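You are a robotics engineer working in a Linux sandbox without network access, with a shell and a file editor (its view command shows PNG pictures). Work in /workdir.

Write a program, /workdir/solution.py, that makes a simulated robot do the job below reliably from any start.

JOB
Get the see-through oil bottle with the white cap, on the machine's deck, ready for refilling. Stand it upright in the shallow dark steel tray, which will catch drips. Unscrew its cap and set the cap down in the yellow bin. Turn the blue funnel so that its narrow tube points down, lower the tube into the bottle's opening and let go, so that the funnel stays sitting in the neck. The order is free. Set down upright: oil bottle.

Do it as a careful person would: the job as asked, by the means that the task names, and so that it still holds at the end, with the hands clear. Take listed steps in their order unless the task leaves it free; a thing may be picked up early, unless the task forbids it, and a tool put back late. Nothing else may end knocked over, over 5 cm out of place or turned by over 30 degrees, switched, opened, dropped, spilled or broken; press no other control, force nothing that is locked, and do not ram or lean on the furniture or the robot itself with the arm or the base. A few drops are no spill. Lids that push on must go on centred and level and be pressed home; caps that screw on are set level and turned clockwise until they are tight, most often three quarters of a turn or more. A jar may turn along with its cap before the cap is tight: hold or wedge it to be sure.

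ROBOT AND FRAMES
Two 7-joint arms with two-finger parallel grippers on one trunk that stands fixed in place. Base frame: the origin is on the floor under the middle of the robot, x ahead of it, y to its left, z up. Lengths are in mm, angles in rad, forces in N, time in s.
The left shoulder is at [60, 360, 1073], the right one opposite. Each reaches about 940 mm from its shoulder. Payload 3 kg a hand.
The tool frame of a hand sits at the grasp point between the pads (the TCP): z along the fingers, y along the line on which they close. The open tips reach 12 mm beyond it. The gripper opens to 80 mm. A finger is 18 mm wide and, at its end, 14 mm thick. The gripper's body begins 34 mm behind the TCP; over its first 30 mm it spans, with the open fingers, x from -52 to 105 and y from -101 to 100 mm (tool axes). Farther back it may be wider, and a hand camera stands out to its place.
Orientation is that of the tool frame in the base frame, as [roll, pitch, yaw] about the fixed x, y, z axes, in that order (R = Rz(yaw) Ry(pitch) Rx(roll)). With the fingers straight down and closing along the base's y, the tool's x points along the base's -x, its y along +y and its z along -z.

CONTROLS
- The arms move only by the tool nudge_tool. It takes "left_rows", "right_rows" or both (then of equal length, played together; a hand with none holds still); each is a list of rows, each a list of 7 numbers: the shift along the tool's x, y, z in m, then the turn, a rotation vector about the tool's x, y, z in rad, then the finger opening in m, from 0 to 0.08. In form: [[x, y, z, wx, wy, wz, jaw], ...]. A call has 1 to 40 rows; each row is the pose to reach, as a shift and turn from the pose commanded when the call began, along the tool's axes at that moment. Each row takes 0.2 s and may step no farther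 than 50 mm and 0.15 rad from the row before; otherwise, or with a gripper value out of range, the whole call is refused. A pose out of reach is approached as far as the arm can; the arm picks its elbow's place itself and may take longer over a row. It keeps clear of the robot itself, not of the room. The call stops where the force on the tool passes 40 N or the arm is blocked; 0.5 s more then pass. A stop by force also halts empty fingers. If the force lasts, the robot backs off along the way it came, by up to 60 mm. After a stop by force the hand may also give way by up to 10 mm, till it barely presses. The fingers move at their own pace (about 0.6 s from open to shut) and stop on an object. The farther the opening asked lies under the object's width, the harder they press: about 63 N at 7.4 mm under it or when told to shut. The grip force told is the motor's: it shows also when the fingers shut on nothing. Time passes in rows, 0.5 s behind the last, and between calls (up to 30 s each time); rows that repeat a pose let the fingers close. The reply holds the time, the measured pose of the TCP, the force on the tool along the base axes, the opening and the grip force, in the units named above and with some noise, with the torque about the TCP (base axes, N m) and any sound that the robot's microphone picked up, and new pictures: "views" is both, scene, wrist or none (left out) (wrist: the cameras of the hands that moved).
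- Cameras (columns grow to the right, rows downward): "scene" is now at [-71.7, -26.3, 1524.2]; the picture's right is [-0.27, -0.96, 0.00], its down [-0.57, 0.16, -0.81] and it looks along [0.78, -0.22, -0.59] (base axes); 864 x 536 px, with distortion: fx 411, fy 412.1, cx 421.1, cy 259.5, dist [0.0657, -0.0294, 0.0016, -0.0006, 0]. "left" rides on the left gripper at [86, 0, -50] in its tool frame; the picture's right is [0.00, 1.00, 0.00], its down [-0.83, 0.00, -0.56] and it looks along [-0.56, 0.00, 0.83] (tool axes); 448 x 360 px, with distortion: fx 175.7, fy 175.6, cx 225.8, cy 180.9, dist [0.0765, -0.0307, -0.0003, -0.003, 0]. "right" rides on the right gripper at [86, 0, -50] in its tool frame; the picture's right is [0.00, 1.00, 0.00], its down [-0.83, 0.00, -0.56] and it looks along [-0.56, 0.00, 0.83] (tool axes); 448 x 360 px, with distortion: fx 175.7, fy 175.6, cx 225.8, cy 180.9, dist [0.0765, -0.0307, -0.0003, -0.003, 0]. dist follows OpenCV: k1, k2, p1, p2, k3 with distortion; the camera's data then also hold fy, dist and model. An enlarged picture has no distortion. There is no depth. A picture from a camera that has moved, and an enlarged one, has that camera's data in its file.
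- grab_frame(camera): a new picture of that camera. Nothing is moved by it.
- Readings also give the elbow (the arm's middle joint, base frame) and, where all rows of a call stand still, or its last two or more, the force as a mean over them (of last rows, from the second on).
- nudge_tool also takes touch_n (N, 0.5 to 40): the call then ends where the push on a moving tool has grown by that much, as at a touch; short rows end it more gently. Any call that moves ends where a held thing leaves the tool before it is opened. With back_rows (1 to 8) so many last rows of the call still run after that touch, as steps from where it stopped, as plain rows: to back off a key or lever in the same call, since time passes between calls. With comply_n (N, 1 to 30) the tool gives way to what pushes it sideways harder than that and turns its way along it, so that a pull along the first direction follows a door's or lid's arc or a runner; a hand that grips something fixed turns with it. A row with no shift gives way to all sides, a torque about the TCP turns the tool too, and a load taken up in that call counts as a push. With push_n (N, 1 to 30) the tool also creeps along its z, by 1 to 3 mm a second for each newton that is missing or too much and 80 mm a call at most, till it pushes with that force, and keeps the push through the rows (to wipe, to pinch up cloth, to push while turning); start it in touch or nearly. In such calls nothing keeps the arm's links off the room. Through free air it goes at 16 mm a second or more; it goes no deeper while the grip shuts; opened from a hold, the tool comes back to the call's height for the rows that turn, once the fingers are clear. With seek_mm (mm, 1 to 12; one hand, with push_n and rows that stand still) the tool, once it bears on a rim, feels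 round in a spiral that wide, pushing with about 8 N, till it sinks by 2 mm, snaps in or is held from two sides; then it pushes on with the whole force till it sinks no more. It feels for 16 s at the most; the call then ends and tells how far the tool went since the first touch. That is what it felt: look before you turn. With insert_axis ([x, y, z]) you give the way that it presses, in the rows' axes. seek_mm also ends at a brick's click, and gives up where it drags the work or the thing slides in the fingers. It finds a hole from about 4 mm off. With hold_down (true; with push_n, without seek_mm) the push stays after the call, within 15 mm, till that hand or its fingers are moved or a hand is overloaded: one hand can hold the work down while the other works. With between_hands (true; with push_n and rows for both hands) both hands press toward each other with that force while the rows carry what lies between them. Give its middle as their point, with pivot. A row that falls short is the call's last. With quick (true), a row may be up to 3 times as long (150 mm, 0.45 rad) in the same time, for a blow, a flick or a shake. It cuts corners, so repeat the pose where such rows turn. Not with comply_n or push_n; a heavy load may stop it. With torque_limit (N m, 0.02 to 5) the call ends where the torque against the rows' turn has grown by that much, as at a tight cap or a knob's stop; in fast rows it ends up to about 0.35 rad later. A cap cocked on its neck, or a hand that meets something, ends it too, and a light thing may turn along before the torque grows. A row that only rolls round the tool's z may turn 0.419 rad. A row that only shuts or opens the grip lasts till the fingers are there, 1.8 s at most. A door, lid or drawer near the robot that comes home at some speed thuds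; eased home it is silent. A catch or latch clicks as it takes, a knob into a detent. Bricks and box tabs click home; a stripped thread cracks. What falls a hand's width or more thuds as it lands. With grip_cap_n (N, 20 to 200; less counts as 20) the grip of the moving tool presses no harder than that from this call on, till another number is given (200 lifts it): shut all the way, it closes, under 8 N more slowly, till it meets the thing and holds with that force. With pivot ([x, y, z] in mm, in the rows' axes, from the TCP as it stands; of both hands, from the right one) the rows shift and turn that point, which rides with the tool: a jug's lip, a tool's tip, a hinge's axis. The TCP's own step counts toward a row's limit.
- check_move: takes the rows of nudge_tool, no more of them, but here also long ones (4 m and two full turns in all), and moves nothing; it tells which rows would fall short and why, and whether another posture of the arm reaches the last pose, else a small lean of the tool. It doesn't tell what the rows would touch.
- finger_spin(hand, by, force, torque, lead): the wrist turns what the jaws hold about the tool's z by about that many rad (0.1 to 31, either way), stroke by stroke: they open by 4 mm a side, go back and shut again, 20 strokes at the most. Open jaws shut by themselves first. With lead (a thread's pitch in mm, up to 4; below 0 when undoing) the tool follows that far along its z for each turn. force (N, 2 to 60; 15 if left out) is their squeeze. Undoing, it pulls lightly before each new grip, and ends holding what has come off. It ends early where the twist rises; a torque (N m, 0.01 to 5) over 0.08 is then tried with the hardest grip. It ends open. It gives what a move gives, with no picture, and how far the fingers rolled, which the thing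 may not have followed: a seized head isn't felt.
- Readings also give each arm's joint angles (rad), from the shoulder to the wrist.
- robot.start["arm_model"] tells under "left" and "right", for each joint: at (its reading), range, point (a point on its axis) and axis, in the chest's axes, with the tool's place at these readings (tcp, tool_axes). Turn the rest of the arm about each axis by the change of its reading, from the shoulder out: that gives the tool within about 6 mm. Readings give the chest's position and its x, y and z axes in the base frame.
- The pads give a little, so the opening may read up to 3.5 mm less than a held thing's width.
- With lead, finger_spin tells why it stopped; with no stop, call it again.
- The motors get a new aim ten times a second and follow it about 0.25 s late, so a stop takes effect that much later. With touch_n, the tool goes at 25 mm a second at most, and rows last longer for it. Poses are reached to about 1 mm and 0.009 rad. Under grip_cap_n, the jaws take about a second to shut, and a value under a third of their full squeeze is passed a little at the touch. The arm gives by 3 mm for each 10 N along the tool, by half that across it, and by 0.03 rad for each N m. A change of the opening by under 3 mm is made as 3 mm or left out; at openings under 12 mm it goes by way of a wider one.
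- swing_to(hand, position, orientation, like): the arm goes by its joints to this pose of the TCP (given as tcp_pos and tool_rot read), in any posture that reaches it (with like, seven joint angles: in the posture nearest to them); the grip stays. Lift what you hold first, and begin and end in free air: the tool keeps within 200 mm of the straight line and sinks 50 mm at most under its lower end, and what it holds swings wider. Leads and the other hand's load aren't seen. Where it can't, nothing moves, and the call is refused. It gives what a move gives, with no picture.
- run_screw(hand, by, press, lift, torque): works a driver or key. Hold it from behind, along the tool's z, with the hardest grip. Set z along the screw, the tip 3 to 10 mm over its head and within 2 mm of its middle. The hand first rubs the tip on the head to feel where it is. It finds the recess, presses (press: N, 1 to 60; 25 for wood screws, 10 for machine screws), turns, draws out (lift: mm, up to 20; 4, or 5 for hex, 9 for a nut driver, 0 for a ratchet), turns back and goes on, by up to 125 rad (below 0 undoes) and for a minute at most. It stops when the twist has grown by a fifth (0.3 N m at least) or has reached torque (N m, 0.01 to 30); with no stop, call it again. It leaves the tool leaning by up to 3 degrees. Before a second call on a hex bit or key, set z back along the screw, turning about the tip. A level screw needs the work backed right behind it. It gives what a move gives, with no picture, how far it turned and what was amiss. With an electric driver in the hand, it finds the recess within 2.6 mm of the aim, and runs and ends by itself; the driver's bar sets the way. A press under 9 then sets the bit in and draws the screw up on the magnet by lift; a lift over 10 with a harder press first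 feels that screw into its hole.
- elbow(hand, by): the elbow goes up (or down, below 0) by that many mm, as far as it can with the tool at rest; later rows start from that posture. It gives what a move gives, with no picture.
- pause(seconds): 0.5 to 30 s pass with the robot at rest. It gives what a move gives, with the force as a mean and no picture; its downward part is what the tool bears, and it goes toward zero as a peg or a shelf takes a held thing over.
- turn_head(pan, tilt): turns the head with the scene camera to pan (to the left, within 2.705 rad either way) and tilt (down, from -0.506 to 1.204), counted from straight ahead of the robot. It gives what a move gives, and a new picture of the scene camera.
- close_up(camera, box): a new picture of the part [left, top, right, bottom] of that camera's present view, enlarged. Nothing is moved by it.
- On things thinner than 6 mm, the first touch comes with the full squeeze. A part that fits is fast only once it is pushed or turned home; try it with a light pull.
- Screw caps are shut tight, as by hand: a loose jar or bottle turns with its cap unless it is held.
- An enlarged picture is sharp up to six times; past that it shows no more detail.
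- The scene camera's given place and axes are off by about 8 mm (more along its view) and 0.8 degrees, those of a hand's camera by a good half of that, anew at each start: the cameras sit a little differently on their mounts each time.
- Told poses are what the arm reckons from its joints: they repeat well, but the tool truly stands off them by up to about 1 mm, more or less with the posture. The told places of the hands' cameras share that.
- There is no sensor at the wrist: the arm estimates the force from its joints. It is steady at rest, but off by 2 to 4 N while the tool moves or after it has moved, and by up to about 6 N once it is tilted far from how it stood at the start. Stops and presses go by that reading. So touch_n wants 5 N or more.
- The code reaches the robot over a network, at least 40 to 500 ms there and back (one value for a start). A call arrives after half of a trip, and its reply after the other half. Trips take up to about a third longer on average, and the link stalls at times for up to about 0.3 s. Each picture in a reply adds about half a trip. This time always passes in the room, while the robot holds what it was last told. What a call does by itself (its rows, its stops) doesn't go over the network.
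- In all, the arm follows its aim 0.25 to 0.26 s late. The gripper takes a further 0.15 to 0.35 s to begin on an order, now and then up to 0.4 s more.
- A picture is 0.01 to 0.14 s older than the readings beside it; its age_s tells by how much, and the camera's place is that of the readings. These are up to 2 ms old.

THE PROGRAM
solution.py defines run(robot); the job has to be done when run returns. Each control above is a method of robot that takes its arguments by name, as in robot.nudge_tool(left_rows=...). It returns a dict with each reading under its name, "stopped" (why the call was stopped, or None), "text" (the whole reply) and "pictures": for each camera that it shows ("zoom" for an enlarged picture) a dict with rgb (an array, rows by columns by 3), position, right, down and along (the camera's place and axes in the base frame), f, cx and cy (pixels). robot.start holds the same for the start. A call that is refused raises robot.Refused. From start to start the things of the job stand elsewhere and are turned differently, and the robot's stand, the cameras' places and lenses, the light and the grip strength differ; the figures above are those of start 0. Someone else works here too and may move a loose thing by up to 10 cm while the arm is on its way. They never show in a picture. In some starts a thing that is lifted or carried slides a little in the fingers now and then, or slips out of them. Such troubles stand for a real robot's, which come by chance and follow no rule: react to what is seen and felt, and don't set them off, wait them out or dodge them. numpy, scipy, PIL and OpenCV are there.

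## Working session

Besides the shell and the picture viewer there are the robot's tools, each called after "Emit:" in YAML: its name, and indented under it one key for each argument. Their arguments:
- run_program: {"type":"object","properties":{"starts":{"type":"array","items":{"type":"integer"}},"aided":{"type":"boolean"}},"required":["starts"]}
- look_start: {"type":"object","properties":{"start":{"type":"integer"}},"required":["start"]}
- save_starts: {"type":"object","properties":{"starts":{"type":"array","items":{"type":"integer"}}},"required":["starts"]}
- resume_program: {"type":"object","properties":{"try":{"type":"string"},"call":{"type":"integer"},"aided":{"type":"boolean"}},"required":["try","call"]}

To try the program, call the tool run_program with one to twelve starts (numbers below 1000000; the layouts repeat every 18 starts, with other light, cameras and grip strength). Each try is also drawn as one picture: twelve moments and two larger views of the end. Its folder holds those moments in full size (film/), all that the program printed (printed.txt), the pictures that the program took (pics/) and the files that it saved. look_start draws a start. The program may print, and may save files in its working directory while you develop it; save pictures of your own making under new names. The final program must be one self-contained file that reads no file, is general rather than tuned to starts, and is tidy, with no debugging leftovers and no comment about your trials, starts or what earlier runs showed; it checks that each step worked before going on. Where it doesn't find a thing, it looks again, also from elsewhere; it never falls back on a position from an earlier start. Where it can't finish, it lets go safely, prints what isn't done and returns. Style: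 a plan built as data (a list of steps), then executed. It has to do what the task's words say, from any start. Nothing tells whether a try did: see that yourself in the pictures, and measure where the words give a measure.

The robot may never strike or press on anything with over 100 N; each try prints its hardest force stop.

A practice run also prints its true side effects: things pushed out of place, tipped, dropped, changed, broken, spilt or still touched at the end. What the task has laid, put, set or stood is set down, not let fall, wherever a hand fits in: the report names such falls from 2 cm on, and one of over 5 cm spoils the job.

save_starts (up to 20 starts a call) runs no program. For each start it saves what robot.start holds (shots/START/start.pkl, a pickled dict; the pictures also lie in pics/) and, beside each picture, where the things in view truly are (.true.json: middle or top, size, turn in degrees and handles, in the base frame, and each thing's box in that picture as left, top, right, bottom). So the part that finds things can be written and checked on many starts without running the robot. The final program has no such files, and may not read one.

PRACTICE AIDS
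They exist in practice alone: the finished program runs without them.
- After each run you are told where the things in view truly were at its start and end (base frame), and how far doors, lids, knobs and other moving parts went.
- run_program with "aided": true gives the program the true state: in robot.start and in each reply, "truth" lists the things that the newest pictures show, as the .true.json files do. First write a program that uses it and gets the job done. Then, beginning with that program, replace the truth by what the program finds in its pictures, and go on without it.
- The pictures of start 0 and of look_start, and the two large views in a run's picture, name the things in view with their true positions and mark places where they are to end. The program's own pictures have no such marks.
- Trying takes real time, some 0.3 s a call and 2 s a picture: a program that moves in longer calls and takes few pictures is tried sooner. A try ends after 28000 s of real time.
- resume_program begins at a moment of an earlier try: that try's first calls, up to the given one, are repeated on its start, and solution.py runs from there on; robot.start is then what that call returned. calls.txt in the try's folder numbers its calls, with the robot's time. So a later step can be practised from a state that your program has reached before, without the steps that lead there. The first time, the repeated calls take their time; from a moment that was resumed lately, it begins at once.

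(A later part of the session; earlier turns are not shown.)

View /workdir/pics/sheet0.png

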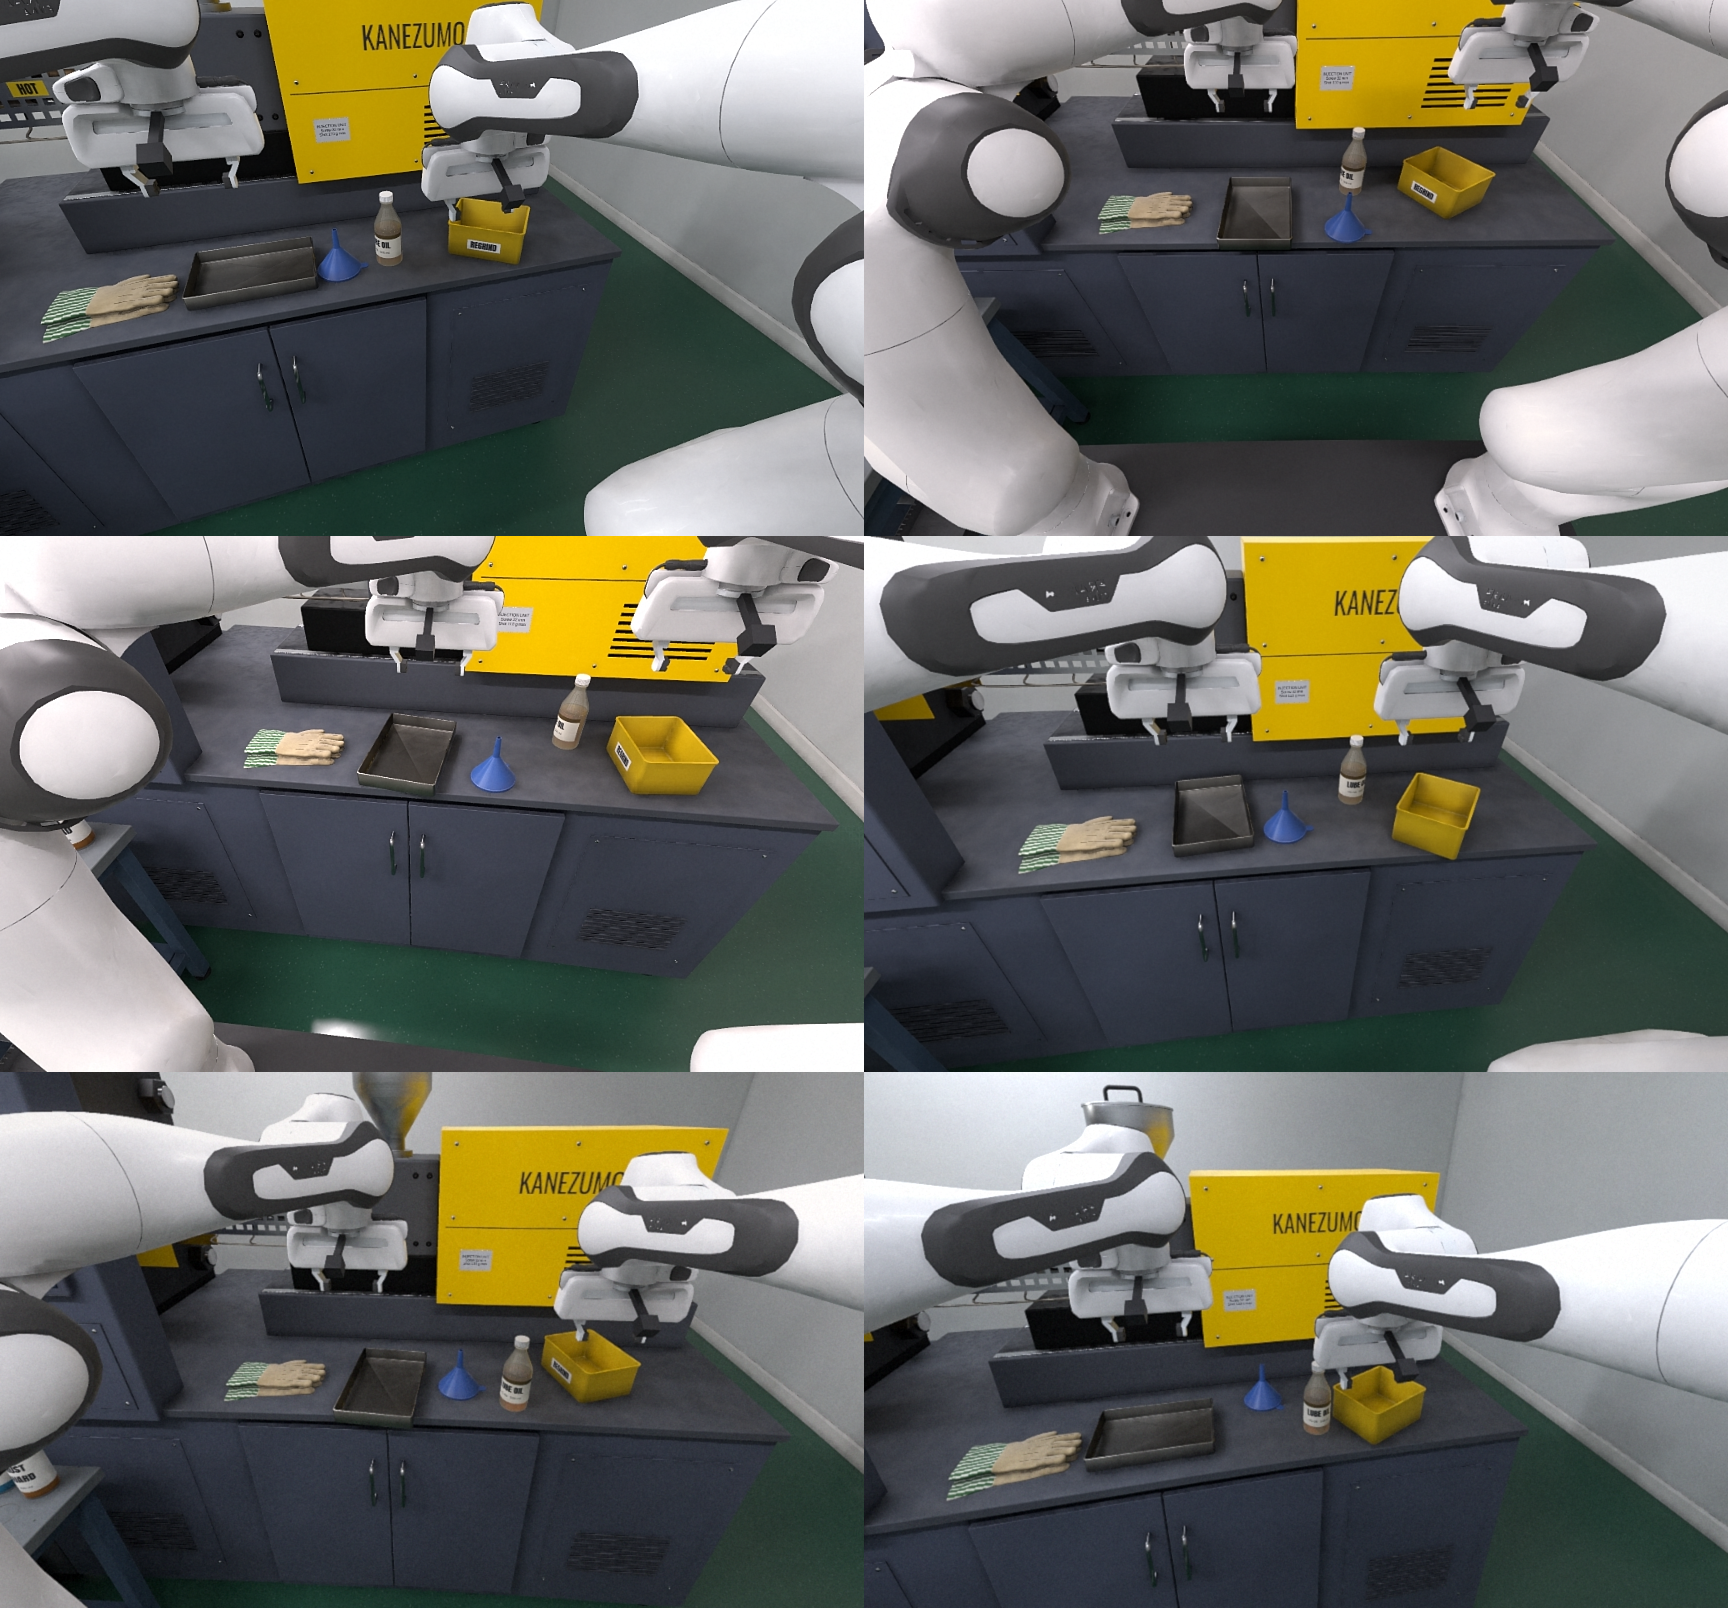

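View /workdir/pics/sheet1.png

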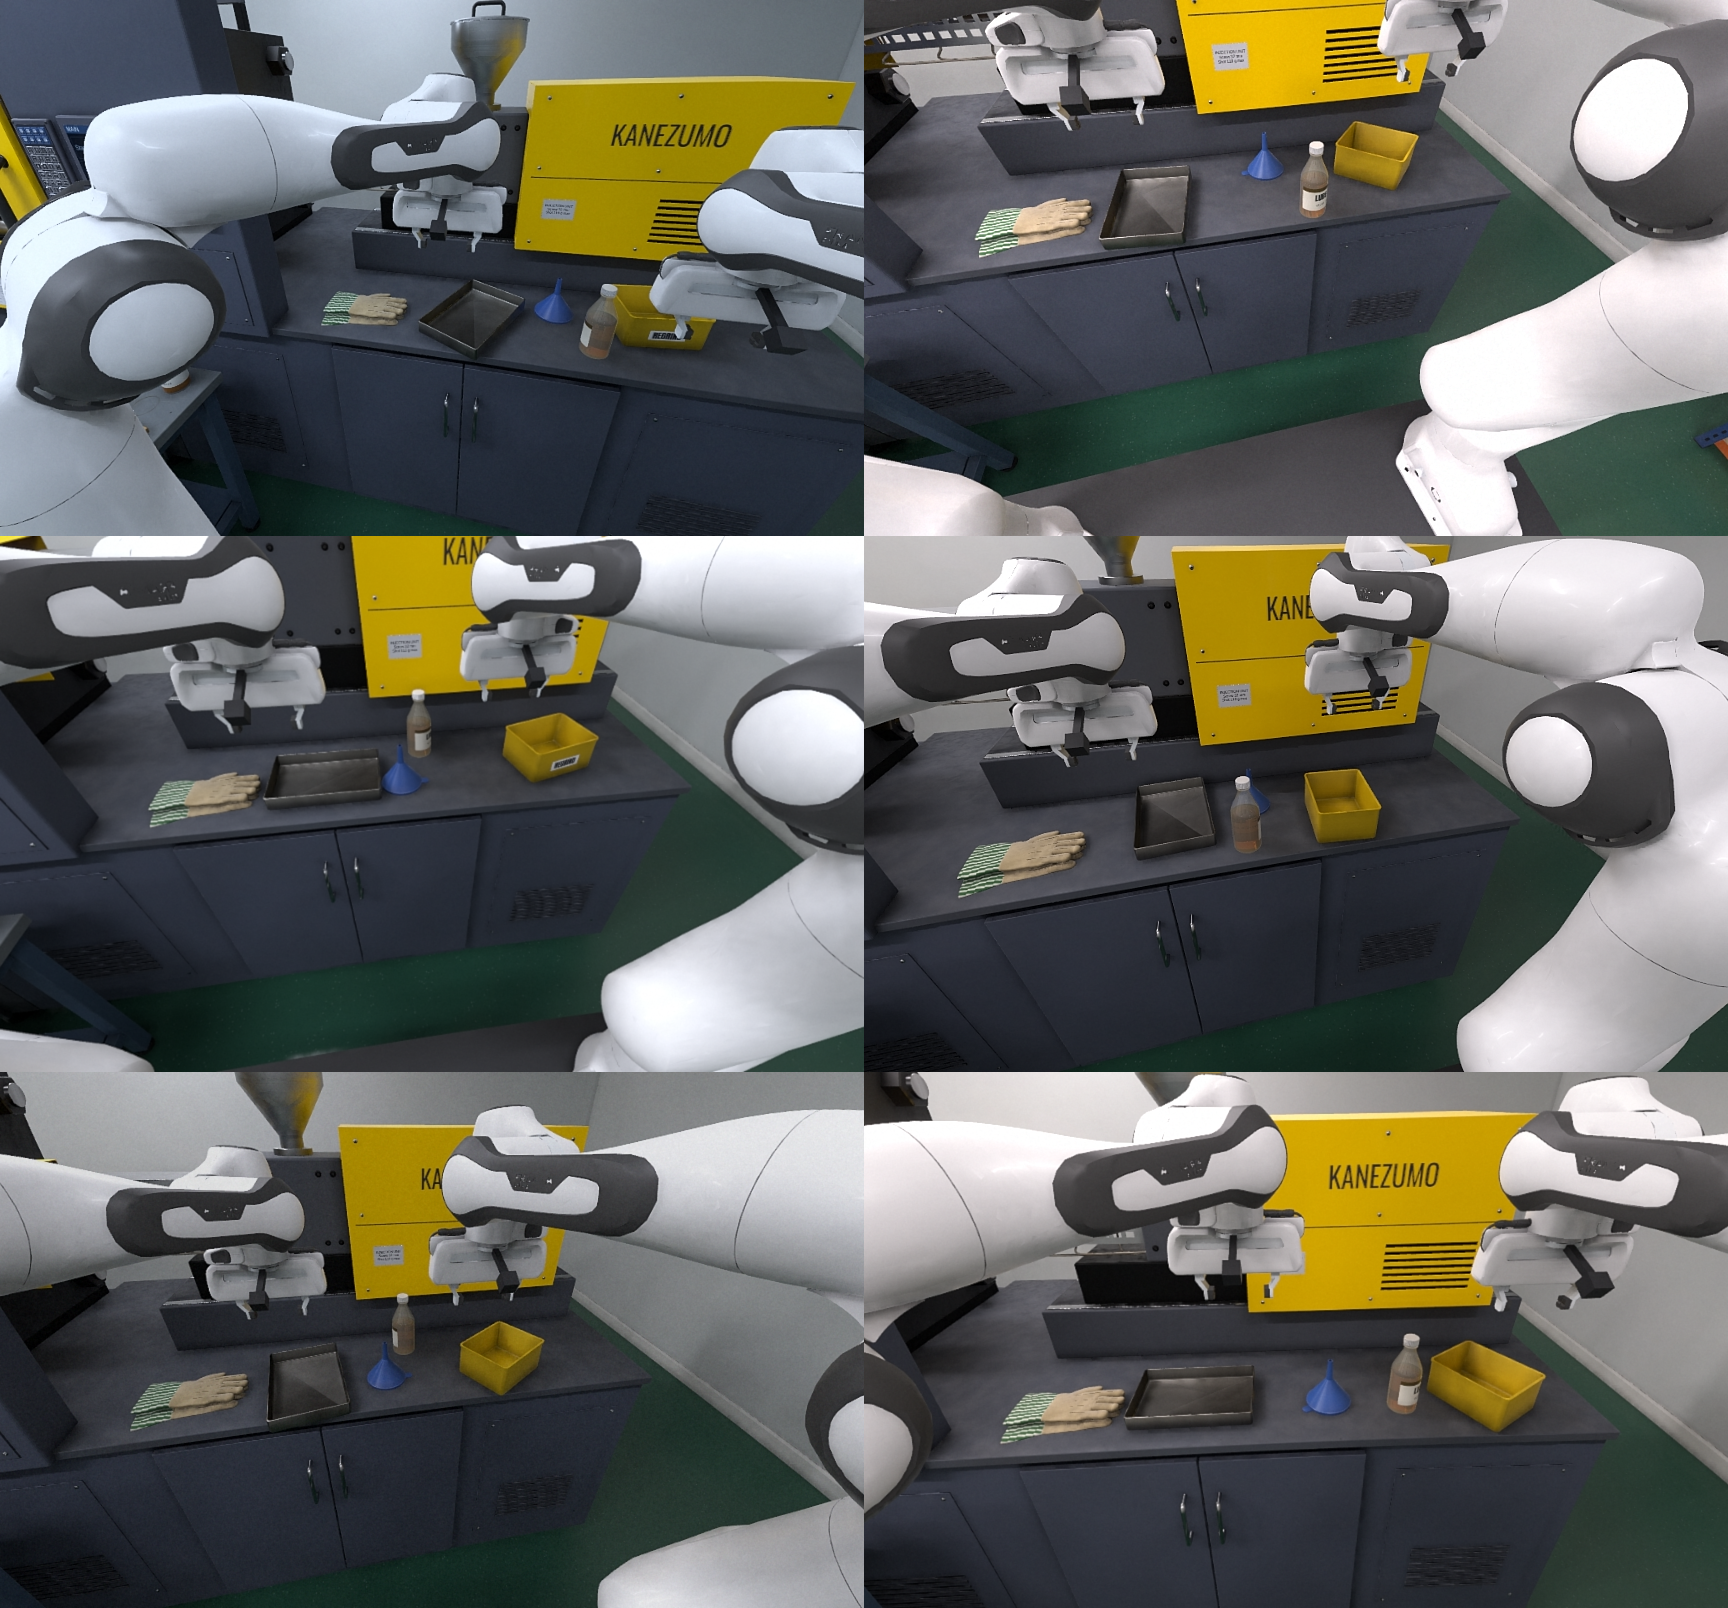

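View /workdir/pics/sheet2.png

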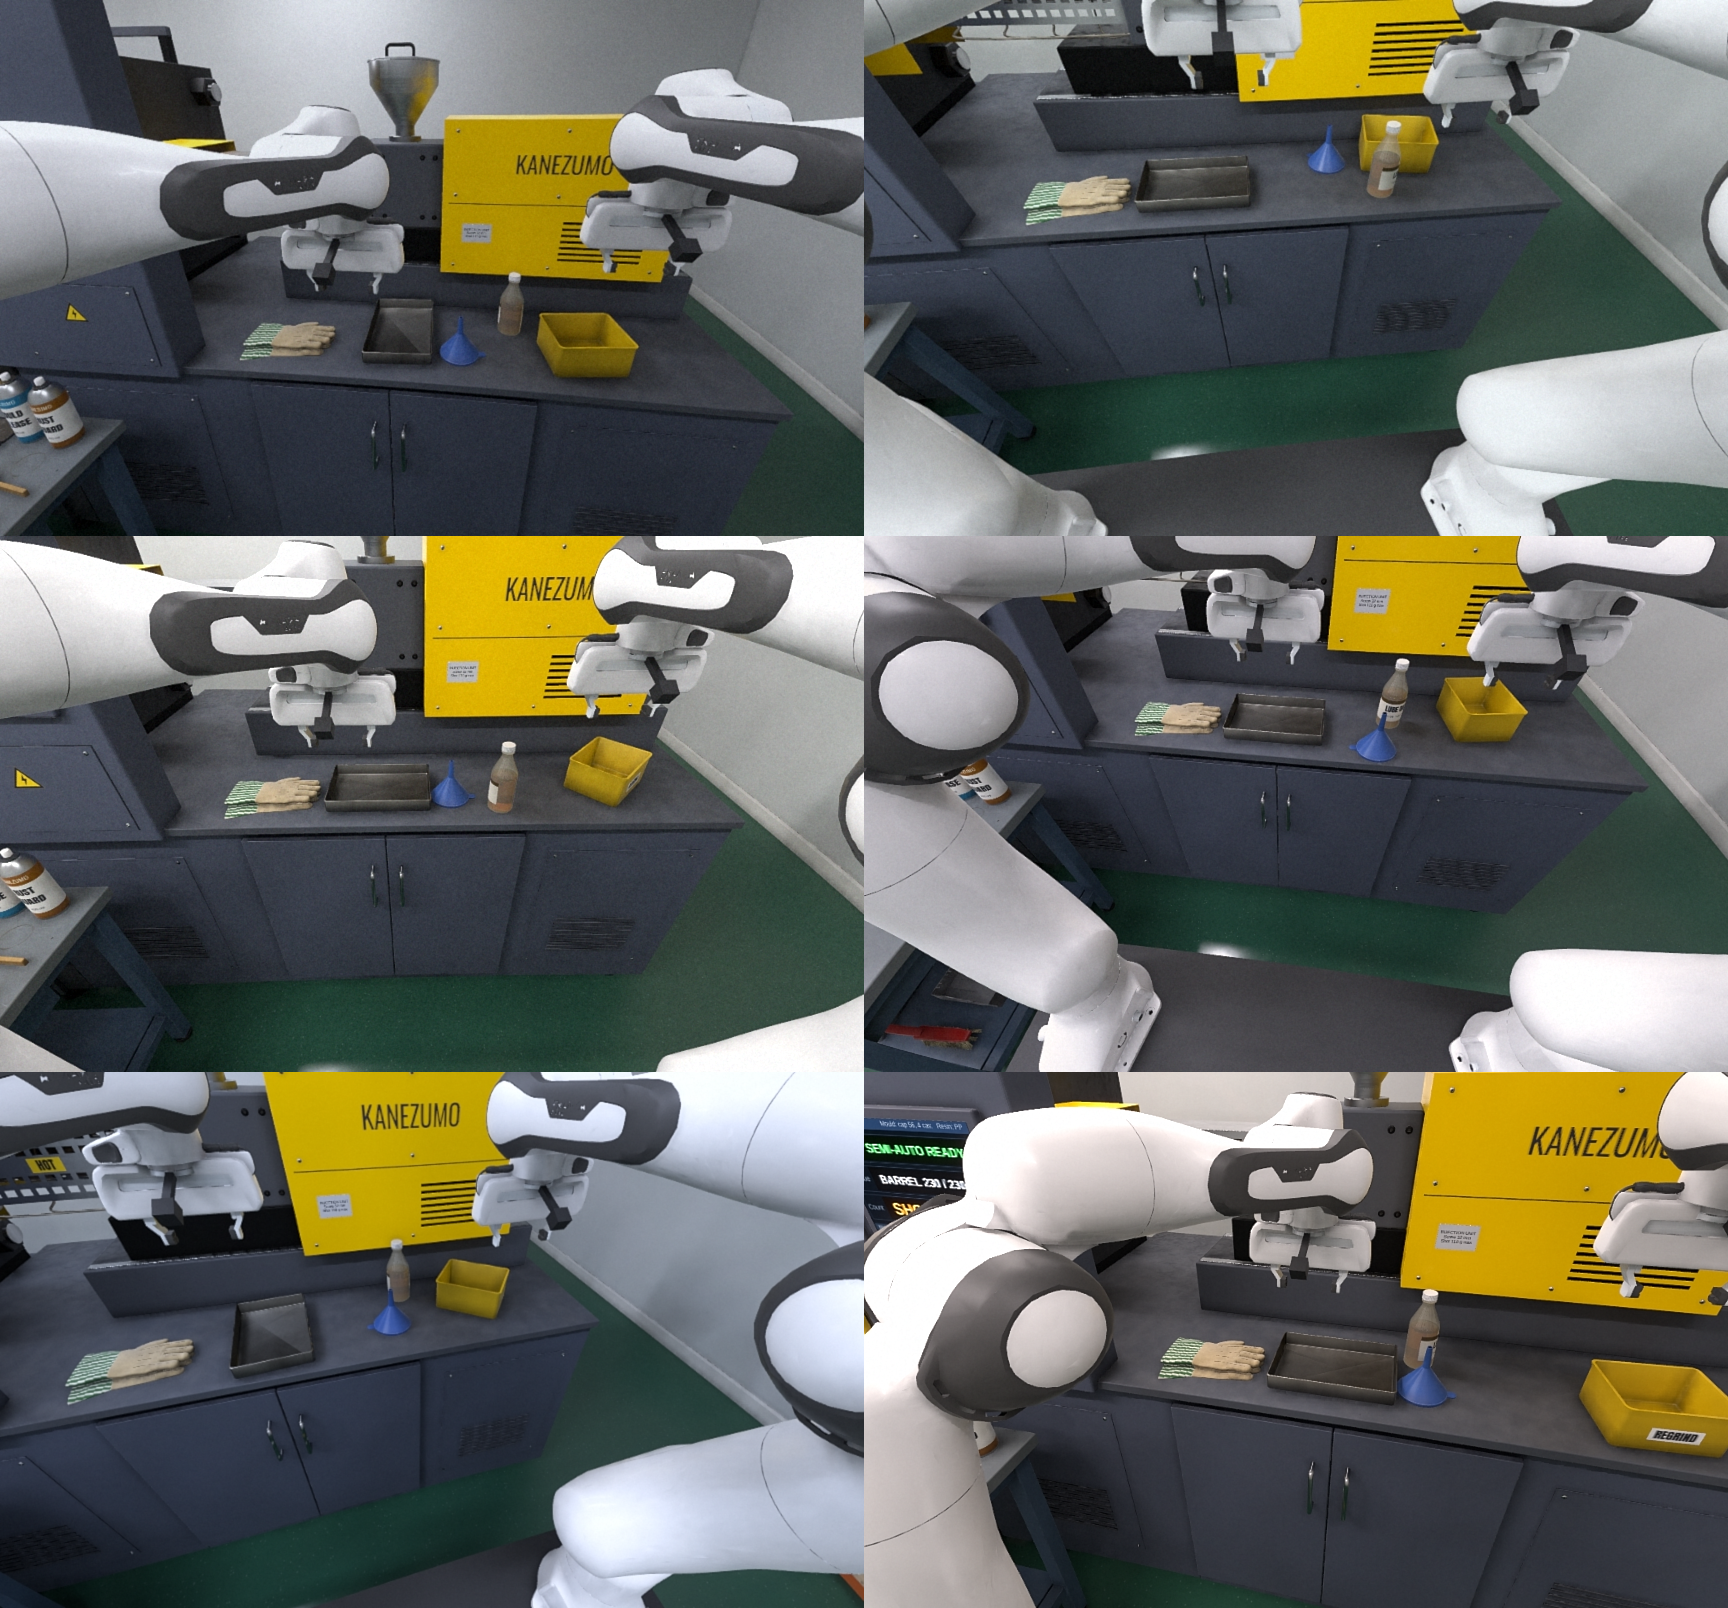

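```bash
mkdir -p /workdir/dev && cd /workdir && cat > dev/base.py <<'EOF'
import math, pickle
import numpy as np
import cv2
from scipy.spatial.transform import Rotation as Rot

def unit(v):
    v=np.asarray(v,float); return v/np.linalg.norm(v)
def frame(z,x):
    z=unit(z); x=np.asarray(x,float); x=unit(x-z*(x@z)); return np.column_stack([x,np.cross(z,x),z])
def aim(yaw,pitch,roll=0.0):
    """fingers point along yaw, pitched down by pitch (deg), camera on top"""
    y,p=math.radians(yaw),math.radians(pitch)
    z=np.array([math.cos(y)*math.cos(p),math.sin(y)*math.cos(p),-math.sin(p)])
    x=np.array([math.cos(y)*math.sin(p),math.sin(y)*math.sin(p),math.cos(p)])
    return np.column_stack([x,np.cross(z,x),z])@Rot.from_rotvec([0,0,math.radians(roll)]).as_matrix()
def project(pic,P):
    P=np.atleast_2d(P)-pic['position']
    d=P@pic['along']; x=P@pic['right']/d; y=P@pic['down']/d
    if pic.get('dist') is not None:
        k1,k2,p1,p2,k3=pic['dist']; r=x*x+y*y; g=1+k1*r+k2*r*r+k3*r**3
        x,y=x*g+2*p1*x*y+p2*(r+2*x*x),y*g+p1*(r+2*y*y)+2*p2*x*y
    return np.column_stack([pic['cx']+pic['f']*x,pic['cy']+pic.get('fy',pic['f'])*y])
class Dev:
    def __init__(s,robot):
        s.r=robot; s.last=robot.start; s.jaw={'left':80.,'right':80.}; s.n=0
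        s.truth={}
        s.note(robot.start)
    def note(s,rep):
        if 'left_tcp_pos' in rep: s.last=rep
        for t in rep.get('truth',[]) or []: s.truth[t['name']]=t
        return rep
    def pose(s,h):
        return np.array(s.last[h+'_tcp_pos'],float),Rot.from_euler('xyz',s.last[h+'_tool_rot']).as_matrix()
    def show(s,h,tag=''):
        l=s.last
        print(tag,h,'t',l['clock'],l[h+'_tcp_pos'],l[h+'_tool_rot'],'F',l[h+'_contact_force'],'T',l[h+'_wrist_torque'],'w',l[h+'_gripper_width'],l[h+'_grasp_force'],'q',l[h+'_joint angles'],'stop',l['stopped'])
    def rows(s,h,p,R,jaw,step,turn):
        p0,R0=s.pose(h)
        d=R0.T@(np.asarray(p,float)-p0); w=Rot.from_matrix(R0.T@R).as_rotvec()
        n=max(1,math.ceil(np.linalg.norm(d)/step),math.ceil(np.linalg.norm(w)/turn))
        return [[*map(float,d*k/n/1000),*map(float,w*k/n),jaw/1000] for k in range(1,n+1)]
    def move(s,h,p=None,R=None,jaw=None,step=35,turn=0.12,hold=0,**kw):
        p0,R0=s.pose(h)
        p=p0 if p is None else p; R=R0 if R is None else R
        if jaw is not None: s.jaw[h]=jaw
        rows=s.rows(h,p,R,s.jaw[h],step,turn)
        while len(rows)+hold>40:
            s.note(s.r.nudge_tool(**{h+'_rows':rows[:30]},**kw))
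            if s.last['stopped']: s.show(h,'STOP'); return s.last
            rows=s.rows(h,p,R,s.jaw[h],step,turn)
        rows+=[rows[-1]]*hold
        rep=s.note(s.r.nudge_tool(**{h+'_rows':rows},**kw)); s.show(h,'move')
        return rep
    def keep(s,pic,name):
        s.n+=1
        pickle.dump({'pic':pic,'last':{k:v for k,v in s.last.items() if k!='pictures'},'truth':s.truth},open(f'v{s.n:02d}_{name}.pkl','wb'))
        cv2.imwrite(f'v{s.n:02d}_{name}.png',pic['rgb'][:,:,::-1])
        return pic
    def grab(s,cam,name=''):
        rep=s.note(s.r.grab_frame(camera=cam)); return s.keep(rep['pictures'][cam],cam+name)
    def zoom(s,cam,pic,P,rad,name=''):
        c=project(pic,P)[0]; r=rad*pic['f']/((np.asarray(P)-pic['position'])@pic['along'])
        H,W=pic['rgb'].shape[:2]
        box=[int(max(0,c[0]-r)),int(max(0,c[1]-r)),int(min(W,c[0]+r)),int(min(H,c[1]+r))]
        rep=s.note(s.r.close_up(camera=cam,box=box)); z=rep['pictures']['zoom']
        print('zoom',box,{k:(v if k!='rgb' else v.shape) for k,v in z.items()})
        return s.keep(z,cam+'_zoom'+name)
EOF
cat > dev/e1.py <<'EOF'
def run(robot):
    d=Dev(robot)
    print(robot.start.get('truth'))
    T=dict(d.truth)
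    d.move('left',[480,480,1250],aim(0,90,180))
    d.move('right',[480,-520,1250],aim(0,90,180))
    rep=d.note(robot.turn_head(pan=-0.12,tilt=0.55)); print(rep['text'])
    pic=d.keep(rep['pictures']['scene'],'scene')
    for n,r in (('lube oil bottle',120),('funnel',90),('yellow regrind bin',150),('purge tray',200)):
        d.zoom('scene',pic,T[n]['centre'],r,n.split()[-1])
    rep=robot.swing_to(hand='right',position=[640,-200,1020],orientation=list(Rot.from_matrix(aim(10,10)).as_euler('xyz')))
    d.note(rep); print(rep['text'])
    pic=d.grab('right')
    d.zoom('right',pic,T['lube oil bottle']['centre'],120,'bottle')
    d.zoom('right',pic,T['lube oil bottle cap']['centre'],45,'cap')
    d.zoom('right',pic,T['funnel']['centre'],90,'funnel')
    pic=d.grab('scene')
    d.zoom('scene',pic,d.pose('right')[0],200,'hand')
EOF
cat dev/base.py dev/e1.py > solution.py
```

```text
(no output)
```

Emit:
run_program:
  starts: [0]
  aided: true

```text
start 0: the program crashed; ended at 8 s after 8 calls; force stops 0; side effects: none; picture: runs/002_start0/film.png
truly, at the start (base frame, mm): lube oil bottle middle [868.0, -199.0, 959.0], turned -148.0 degrees; purge tray middle [890.0, 150.0, 880.0], turned 0.0 degrees; yellow regrind bin middle [863.0, -490.0, 910.0], turned -123.0 degrees; funnel middle [860.0, -70.0, 922.0], turned -90.0 degrees; oil bottle top [868.0, -199.0, 864.0], turned -148.0 degrees; lube oil bottle cap middle [868.0, -199.0, 1053.0], turned -148.0 degrees
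truly, at the end (base frame, mm): lube oil bottle middle [868.0, -199.0, 959.0], turned -148.0 degrees; purge tray middle [890.0, 150.0, 880.0], turned 0.0 degrees; yellow regrind bin middle [863.0, -490.0, 910.0], turned -123.0 degrees; funnel middle [860.0, -70.0, 922.0], turned -90.0 degrees; oil bottle top [868.0, -199.0, 864.0], turned -148.0 degrees
9, 1250.3]
left_tool_rot: [3.141, 0.0, 3.141]
left_contact_force: [0.3, -0.9, 0.9]
left_wrist_torque: [0.05, 0.16, 0.02]
left_gripper_width: 80.1
left_grasp_force: 0.0
left_joint angles: [0.122, -0.4, -0.318, 2.004, -0.122, 1.52, -0.166]
left_elbow: [12.9, 392.1, 1395.0]
right_tcp_pos: [479.7, -519.9, 1250.2]
right_tool_rot: [-3.141, 0.0, 3.141]
right_contact_force: [-0.4, 2.9, -1.5]
right_wrist_torque: [-0.33, 0.1, 0.07]
right_gripper_width: 80.1
right_grasp_force: 0.0
right_joint angles: [-0.089, -0.349, -0.225, 1.97, -0.077, 1.511, -0.295]
right_elbow: [25.9, -375.0, 1397.1]
chest position: [0.1, 0.0, 1072.9]
chest axes: [[1.0, 0.0, 0.0], [0.0, 1.0, 0.0], [0.0, 0.0, 1.0]]
head pan, tilt: [-0.12, 0.552]
zoom [403, 211, 492, 300] {'position': array([ -66. ,  -11.9, 1531.7]), 'right': array([-0.1201, -0.9928,  0.    ]), 'down': array([-0.52  ,  0.0629, -0.8518]), 'along': array([ 0.8457, -0.1023, -0.5238]), 'f': 2493.3, 'cx': 272.2, 'cy': 293.0, 'age_s': 0.025, 'rgb': (538, 864, 3)}
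zoom [367, 238, 434, 305] {'position': array([ -66. ,  -11.9, 1531.7]), 'right': array([-0.1201, -0.9928,  0.    ]), 'down': array([-0.52  ,  0.0629, -0.8518]), 'along': array([ 0.8457, -0.1023, -0.5238]), 'f': 3306.4, 'cx': 597.3, 'cy': 172.6, 'age_s': 0.037, 'rgb': (538, 864, 3)}
zoom [497, 212, 603, 318] {'position': array([ -66. ,  -11.9, 1531.7]), 'right': array([-0.1201, -0.9928,  0.    ]), 'down': array([-0.52  ,  0.0629, -0.8518]), 'along': array([ 0.8457, -0.1023, -0.5238]), 'f': 2097.0, 'cx': -220.2, 'cy': 241.1, 'age_s': 0.03, 'rgb': (538, 864, 3)}
zoom [248, 211, 393, 356] {'position': array([ -66. ,  -11.9, 1531.7]), 'right': array([-0.1201, -0.9928,  0.    ]), 'down': array([-0.52  ,  0.0629, -0.8518]), 'along': array([ 0.8457, -0.1023, -0.5238]), 'f': 1533.7, 'cx': 803.3, 'cy': 180.2, 'age_s': 0.023, 'rgb': (538, 864, 3)}
Traceback (most recent call last):
  File "solution.py", line 78, in run
    rep=robot.swing_to(hand='right',position=[640,-200,1020],orientation=list(Rot.from_matrix(aim(10,10)).as_euler('xyz')))
Refused: it found no way there; nothing moved
```

```bash
cd /workdir; ls -R runs/002_start0; cat runs/002_start0/calls.txt; head -c 1500 runs/002_start0/printed.txt; cat > dev/mont.py <<'EOF'
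import sys
from PIL import Image
out=sys.argv[1]; cols=int(sys.argv[2]); fs=sys.argv[3:]
ims=[Image.open(f).convert('RGB') for f in fs]
w=max(i.width for i in ims); h=max(i.height for i in ims)
rows=(len(ims)+cols-1)//cols
m=Image.new('RGB',(w*cols,h*rows))
for k,i in enumerate(ims): m.paste(i,((k%cols)*w,(k//cols)*h))
if m.width>2000: m=m.resize((2000,int(m.height*2000/m.width)),Image.LANCZOS)
m.save(out)
EOF
python3 dev/mont.py pics/m.png 2 $(find runs/002_start0 -name 'v0[2-5]*.png' | sort)
```

```text
runs/002_start0:
calls.txt
film
film.png
pics
printed.txt
solution.py
v01_scene.pkl
v01_scene.png
v02_scene_zoombottle.pkl
v02_scene_zoombottle.png
v03_scene_zoomfunnel.pkl
v03_scene_zoomfunnel.png
v04_scene_zoombin.pkl
v04_scene_zoombin.png
v05_scene_zoomtray.pkl
v05_scene_zoomtray.png

runs/002_start0/film:
00_0s.png
01_0s.png
02_5s.png
03_5s.png
04_5s.png
05_5s.png
06_6s.png
07_6s.png
08_6s.png
09_6s.png
10_8s.png
11_8s.png

runs/002_start0/pics:
000_left.json
000_left.png
000_right.json
000_right.png
000_scene.json
000_scene.png
004_scene.json
004_scene.png
005_zoom.json
005_zoom.png
006_zoom.json
006_zoom.png
007_zoom.json
007_zoom.png
008_zoom.json
008_zoom.png
1 3.0 s nudge_tool
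2 5.0 s nudge_tool
3 6.3 s turn_head
4 6.7 s close_up
5 7.1 s close_up
6 7.5 s close_up
7 7.8 s close_up
[{'name': 'lube oil bottle', 'centre': [868.0, -199.0, 959.0], 'size': [72.0, 72.0, 198.0], 'yaw': -148.0, 'tilt': 0, 'foot_top_z': [860.0, 1058.0]}, {'name': 'purge tray', 'centre': [890.0, 150.0, 880.0], 'size': [200.0, 300.0, 40.0], 'yaw': 0.0, 'tilt': 0, 'foot_top_z': [860.0, 900.0]}, {'name': 'yellow regrind bin', 'centre': [863.0, -490.0, 910.0], 'size': [200.0, 160.0, 100.0], 'yaw': -123.0, 'tilt': 0, 'foot_top_z': [860.0, 960.0]}, {'name': 'funnel', 'centre': [860.0, -70.0, 922.0], 'size': [135.0, 115.0, 125.0], 'yaw': -90.0, 'tilt': 0, 'foot_top_z': [860.0, 985.0]}, {'name': 'oil bottle', 'top': [868.0, -199.0, 864.0], 'size': [49.0, 49.0], 'yaw': -148.0}, {'name': 'lube oil bottle cap', 'centre': [868.0, -199.0, 1053.0], 'size': [34.0, 34.0, 16.0], 'yaw': -148.0, 'tilt': 0, 'foot_top_z': [1045.0, 1061.0]}]
move left t 3.0 [480.1, 479.8, 1250.4] [-3.138, 0.0, 3.14] F [0.8, -1.1, 0.8] T [0.12, 0.11, -0.01] w 80.1 0.1 q [0.122, -0.4, -0.319, 2.002, -0.119, 1.522, -0.168] stop None
move right t 5.0 [479.9, -520.0, 1249.8] [3.138, 0.0, -3.14] F [0.4, 2.2, -0.7] T [-0.2, 0.18, 0.01] w 80.1 0.0 q [-0.087, -0.347, -0.227, 1.97, -0.073, 1.513, -0.298] stop None
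clock: 6.3
left_tcp_pos: [480.1, 479.9, 1250.3]
left_tool_rot: [3.141, 0.0, 3.141]
left_contact_force: [0.3, -0.9, 0.9]
left_wrist_torque: [0.05, 0.16, 0.02]
left_gripper_width: 80.1
left_grasp_force: 0.0
left_joint angles: [0.122, -0.4, -0.318, 2.004, -0.122, 1.52, -0.166]
left_elbow: [12.9, 392.1, 1395.0]
right_tcp_
```

View /workdir/pics/m.png

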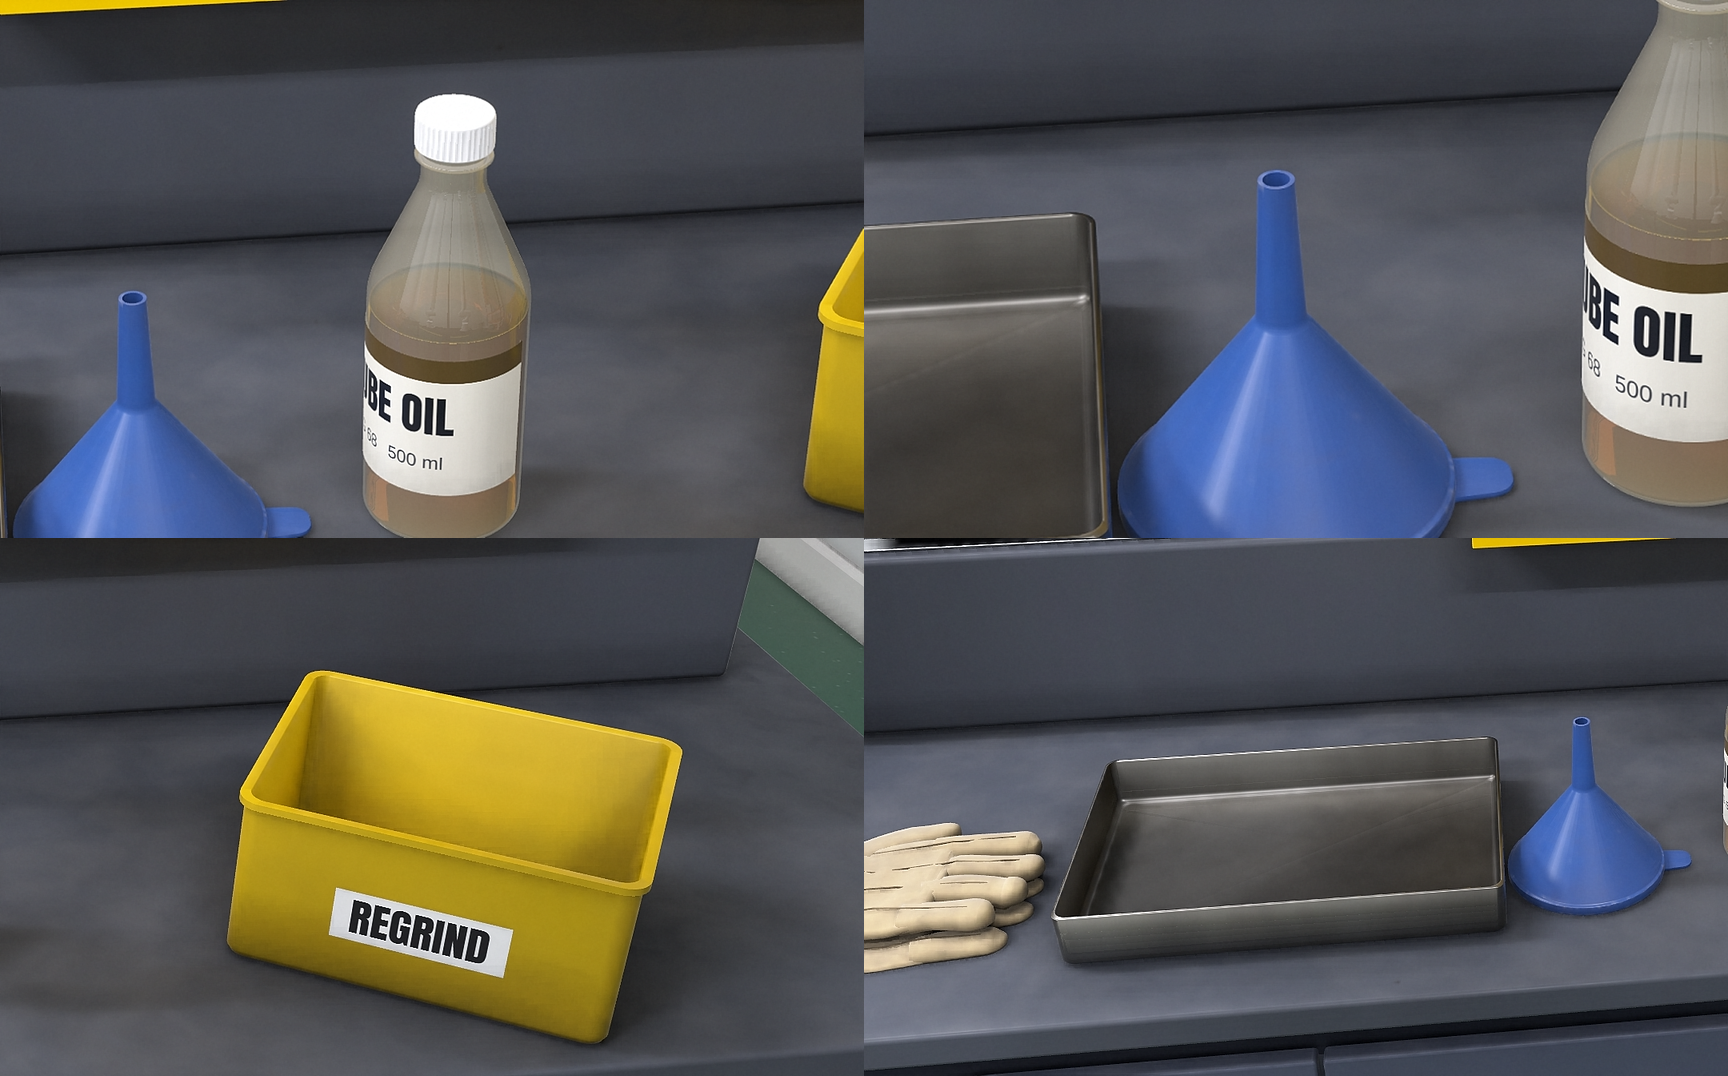

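```bash
cd /workdir; cat > dev/meas.py <<'EOF'
import sys; sys.path.insert(0,'dev')
from base import *
def ray(pic,u,v):
    K=np.array([[pic['f'],0,pic['cx']],[0,pic.get('fy',pic['f']),pic['cy']],[0,0,1]])
    x,y=cv2.undistortPoints(np.array([[[u,v]]],float),K,np.array(pic.get('dist',np.zeros(5)),float))[0,0]
    return pic['along']+x*pic['right']+y*pic['down']
def onz(pic,u,v,z):
    d=ray(pic,u,v); return pic['position']+d*(z-pic['position'][2])/d[2]
def onx(pic,u,v,x):
    d=ray(pic,u,v); return pic['position']+d*(x-pic['position'][0])/d[0]
if __name__=='__main__':
    L=lambda n: pickle.load(open('runs/002_start0/'+n+'.pkl','rb'))['pic']
    t=L('v05_scene_zoomtray'); f=L('v03_scene_zoomfunnel'); b=L('v02_scene_zoombottle'); bn=L('v04_scene_zoombin')
    np.set_printoptions(precision=1,suppress=True)
    print('tray corners',[onz(t,u-864,v-538,900) for u,v in [(1052,918),(1110,761),(1497,736),(1503,884)]])
    print('deck edge',onz(t,0,1040-538,860),onz(t,863,975-538,860))
    print('riser foot',onz(t,0,731-538,860),onz(t,863,678-538,860))
    print('bin',[onz(bn,u,v-538,960) for u,v in [(238,797),(313,668),(685,743),(648,893)]])
    # funnel profile: plane through the axis
    tip=onz(f,1276-864,180,985); print('tip',tip)
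    for name,pts in dict(tip=[(1258,180),(1295,180)],root=[(1255,320),(1307,320)],rim=[(1118,483),(1456,478)]).items():
        print(name,[onx(f,u-864,v,tip[0]) for u,v in pts])
    c=onz(b,455,111,1061); print('cap',c)
    for name,pts in dict(cap=[(415,111),(497,111)],capb=[(415,146),(495,146)],neck=[(420,180),(488,180)],sh=[(367,295),(531,300)]).items():
        print(name,[onx(b,u,v,c[0]) for u,v in pts])
EOF
python3 dev/meas.py
```

```text
tray corners [array([756.1, 290.8, 900. ]), array([943.2, 288.3, 900. ]), array([943.7,  -1.6, 900. ]), array([757. ,  -0.8, 900. ])]
deck edge [698.4 400.1 860. ] [ 693.9 -143.3  860. ]
riser foot [1078.1  517.2  860. ] [1078.8 -202.9  860. ]
bin [array([ 811.4, -355. ,  960. ]), array([ 940.5, -439.6,  960. ]), array([ 835.5, -609.2,  960. ]), array([ 703.9, -523.3,  960. ])]
tip [819.3 -60.3 985. ]
tip [array([819.3, -54.6, 985.4]), array([819.3, -66.3, 984.6])]
root [array([819.3, -52. , 932.5]), array([819.3, -68.7, 931.2])]
rim [array([819.3,  -4.6, 871.3]), array([ 819.3, -117.2,  863.2])]
cap [ 826.1 -195.1 1061. ]
cap [array([ 826.1, -178.5, 1062. ]), array([ 826.1, -212.6, 1059.9])]
capb [array([ 826.1, -179. , 1045.8]), array([ 826.1, -212.6, 1043.7])]
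neck [array([ 826.1, -181.6, 1029.7]), array([ 826.1, -210.4, 1027.8])]
sh [array([ 826.1, -160.4,  975.2]), array([ 826.1, -231.9,  967.4])]
```

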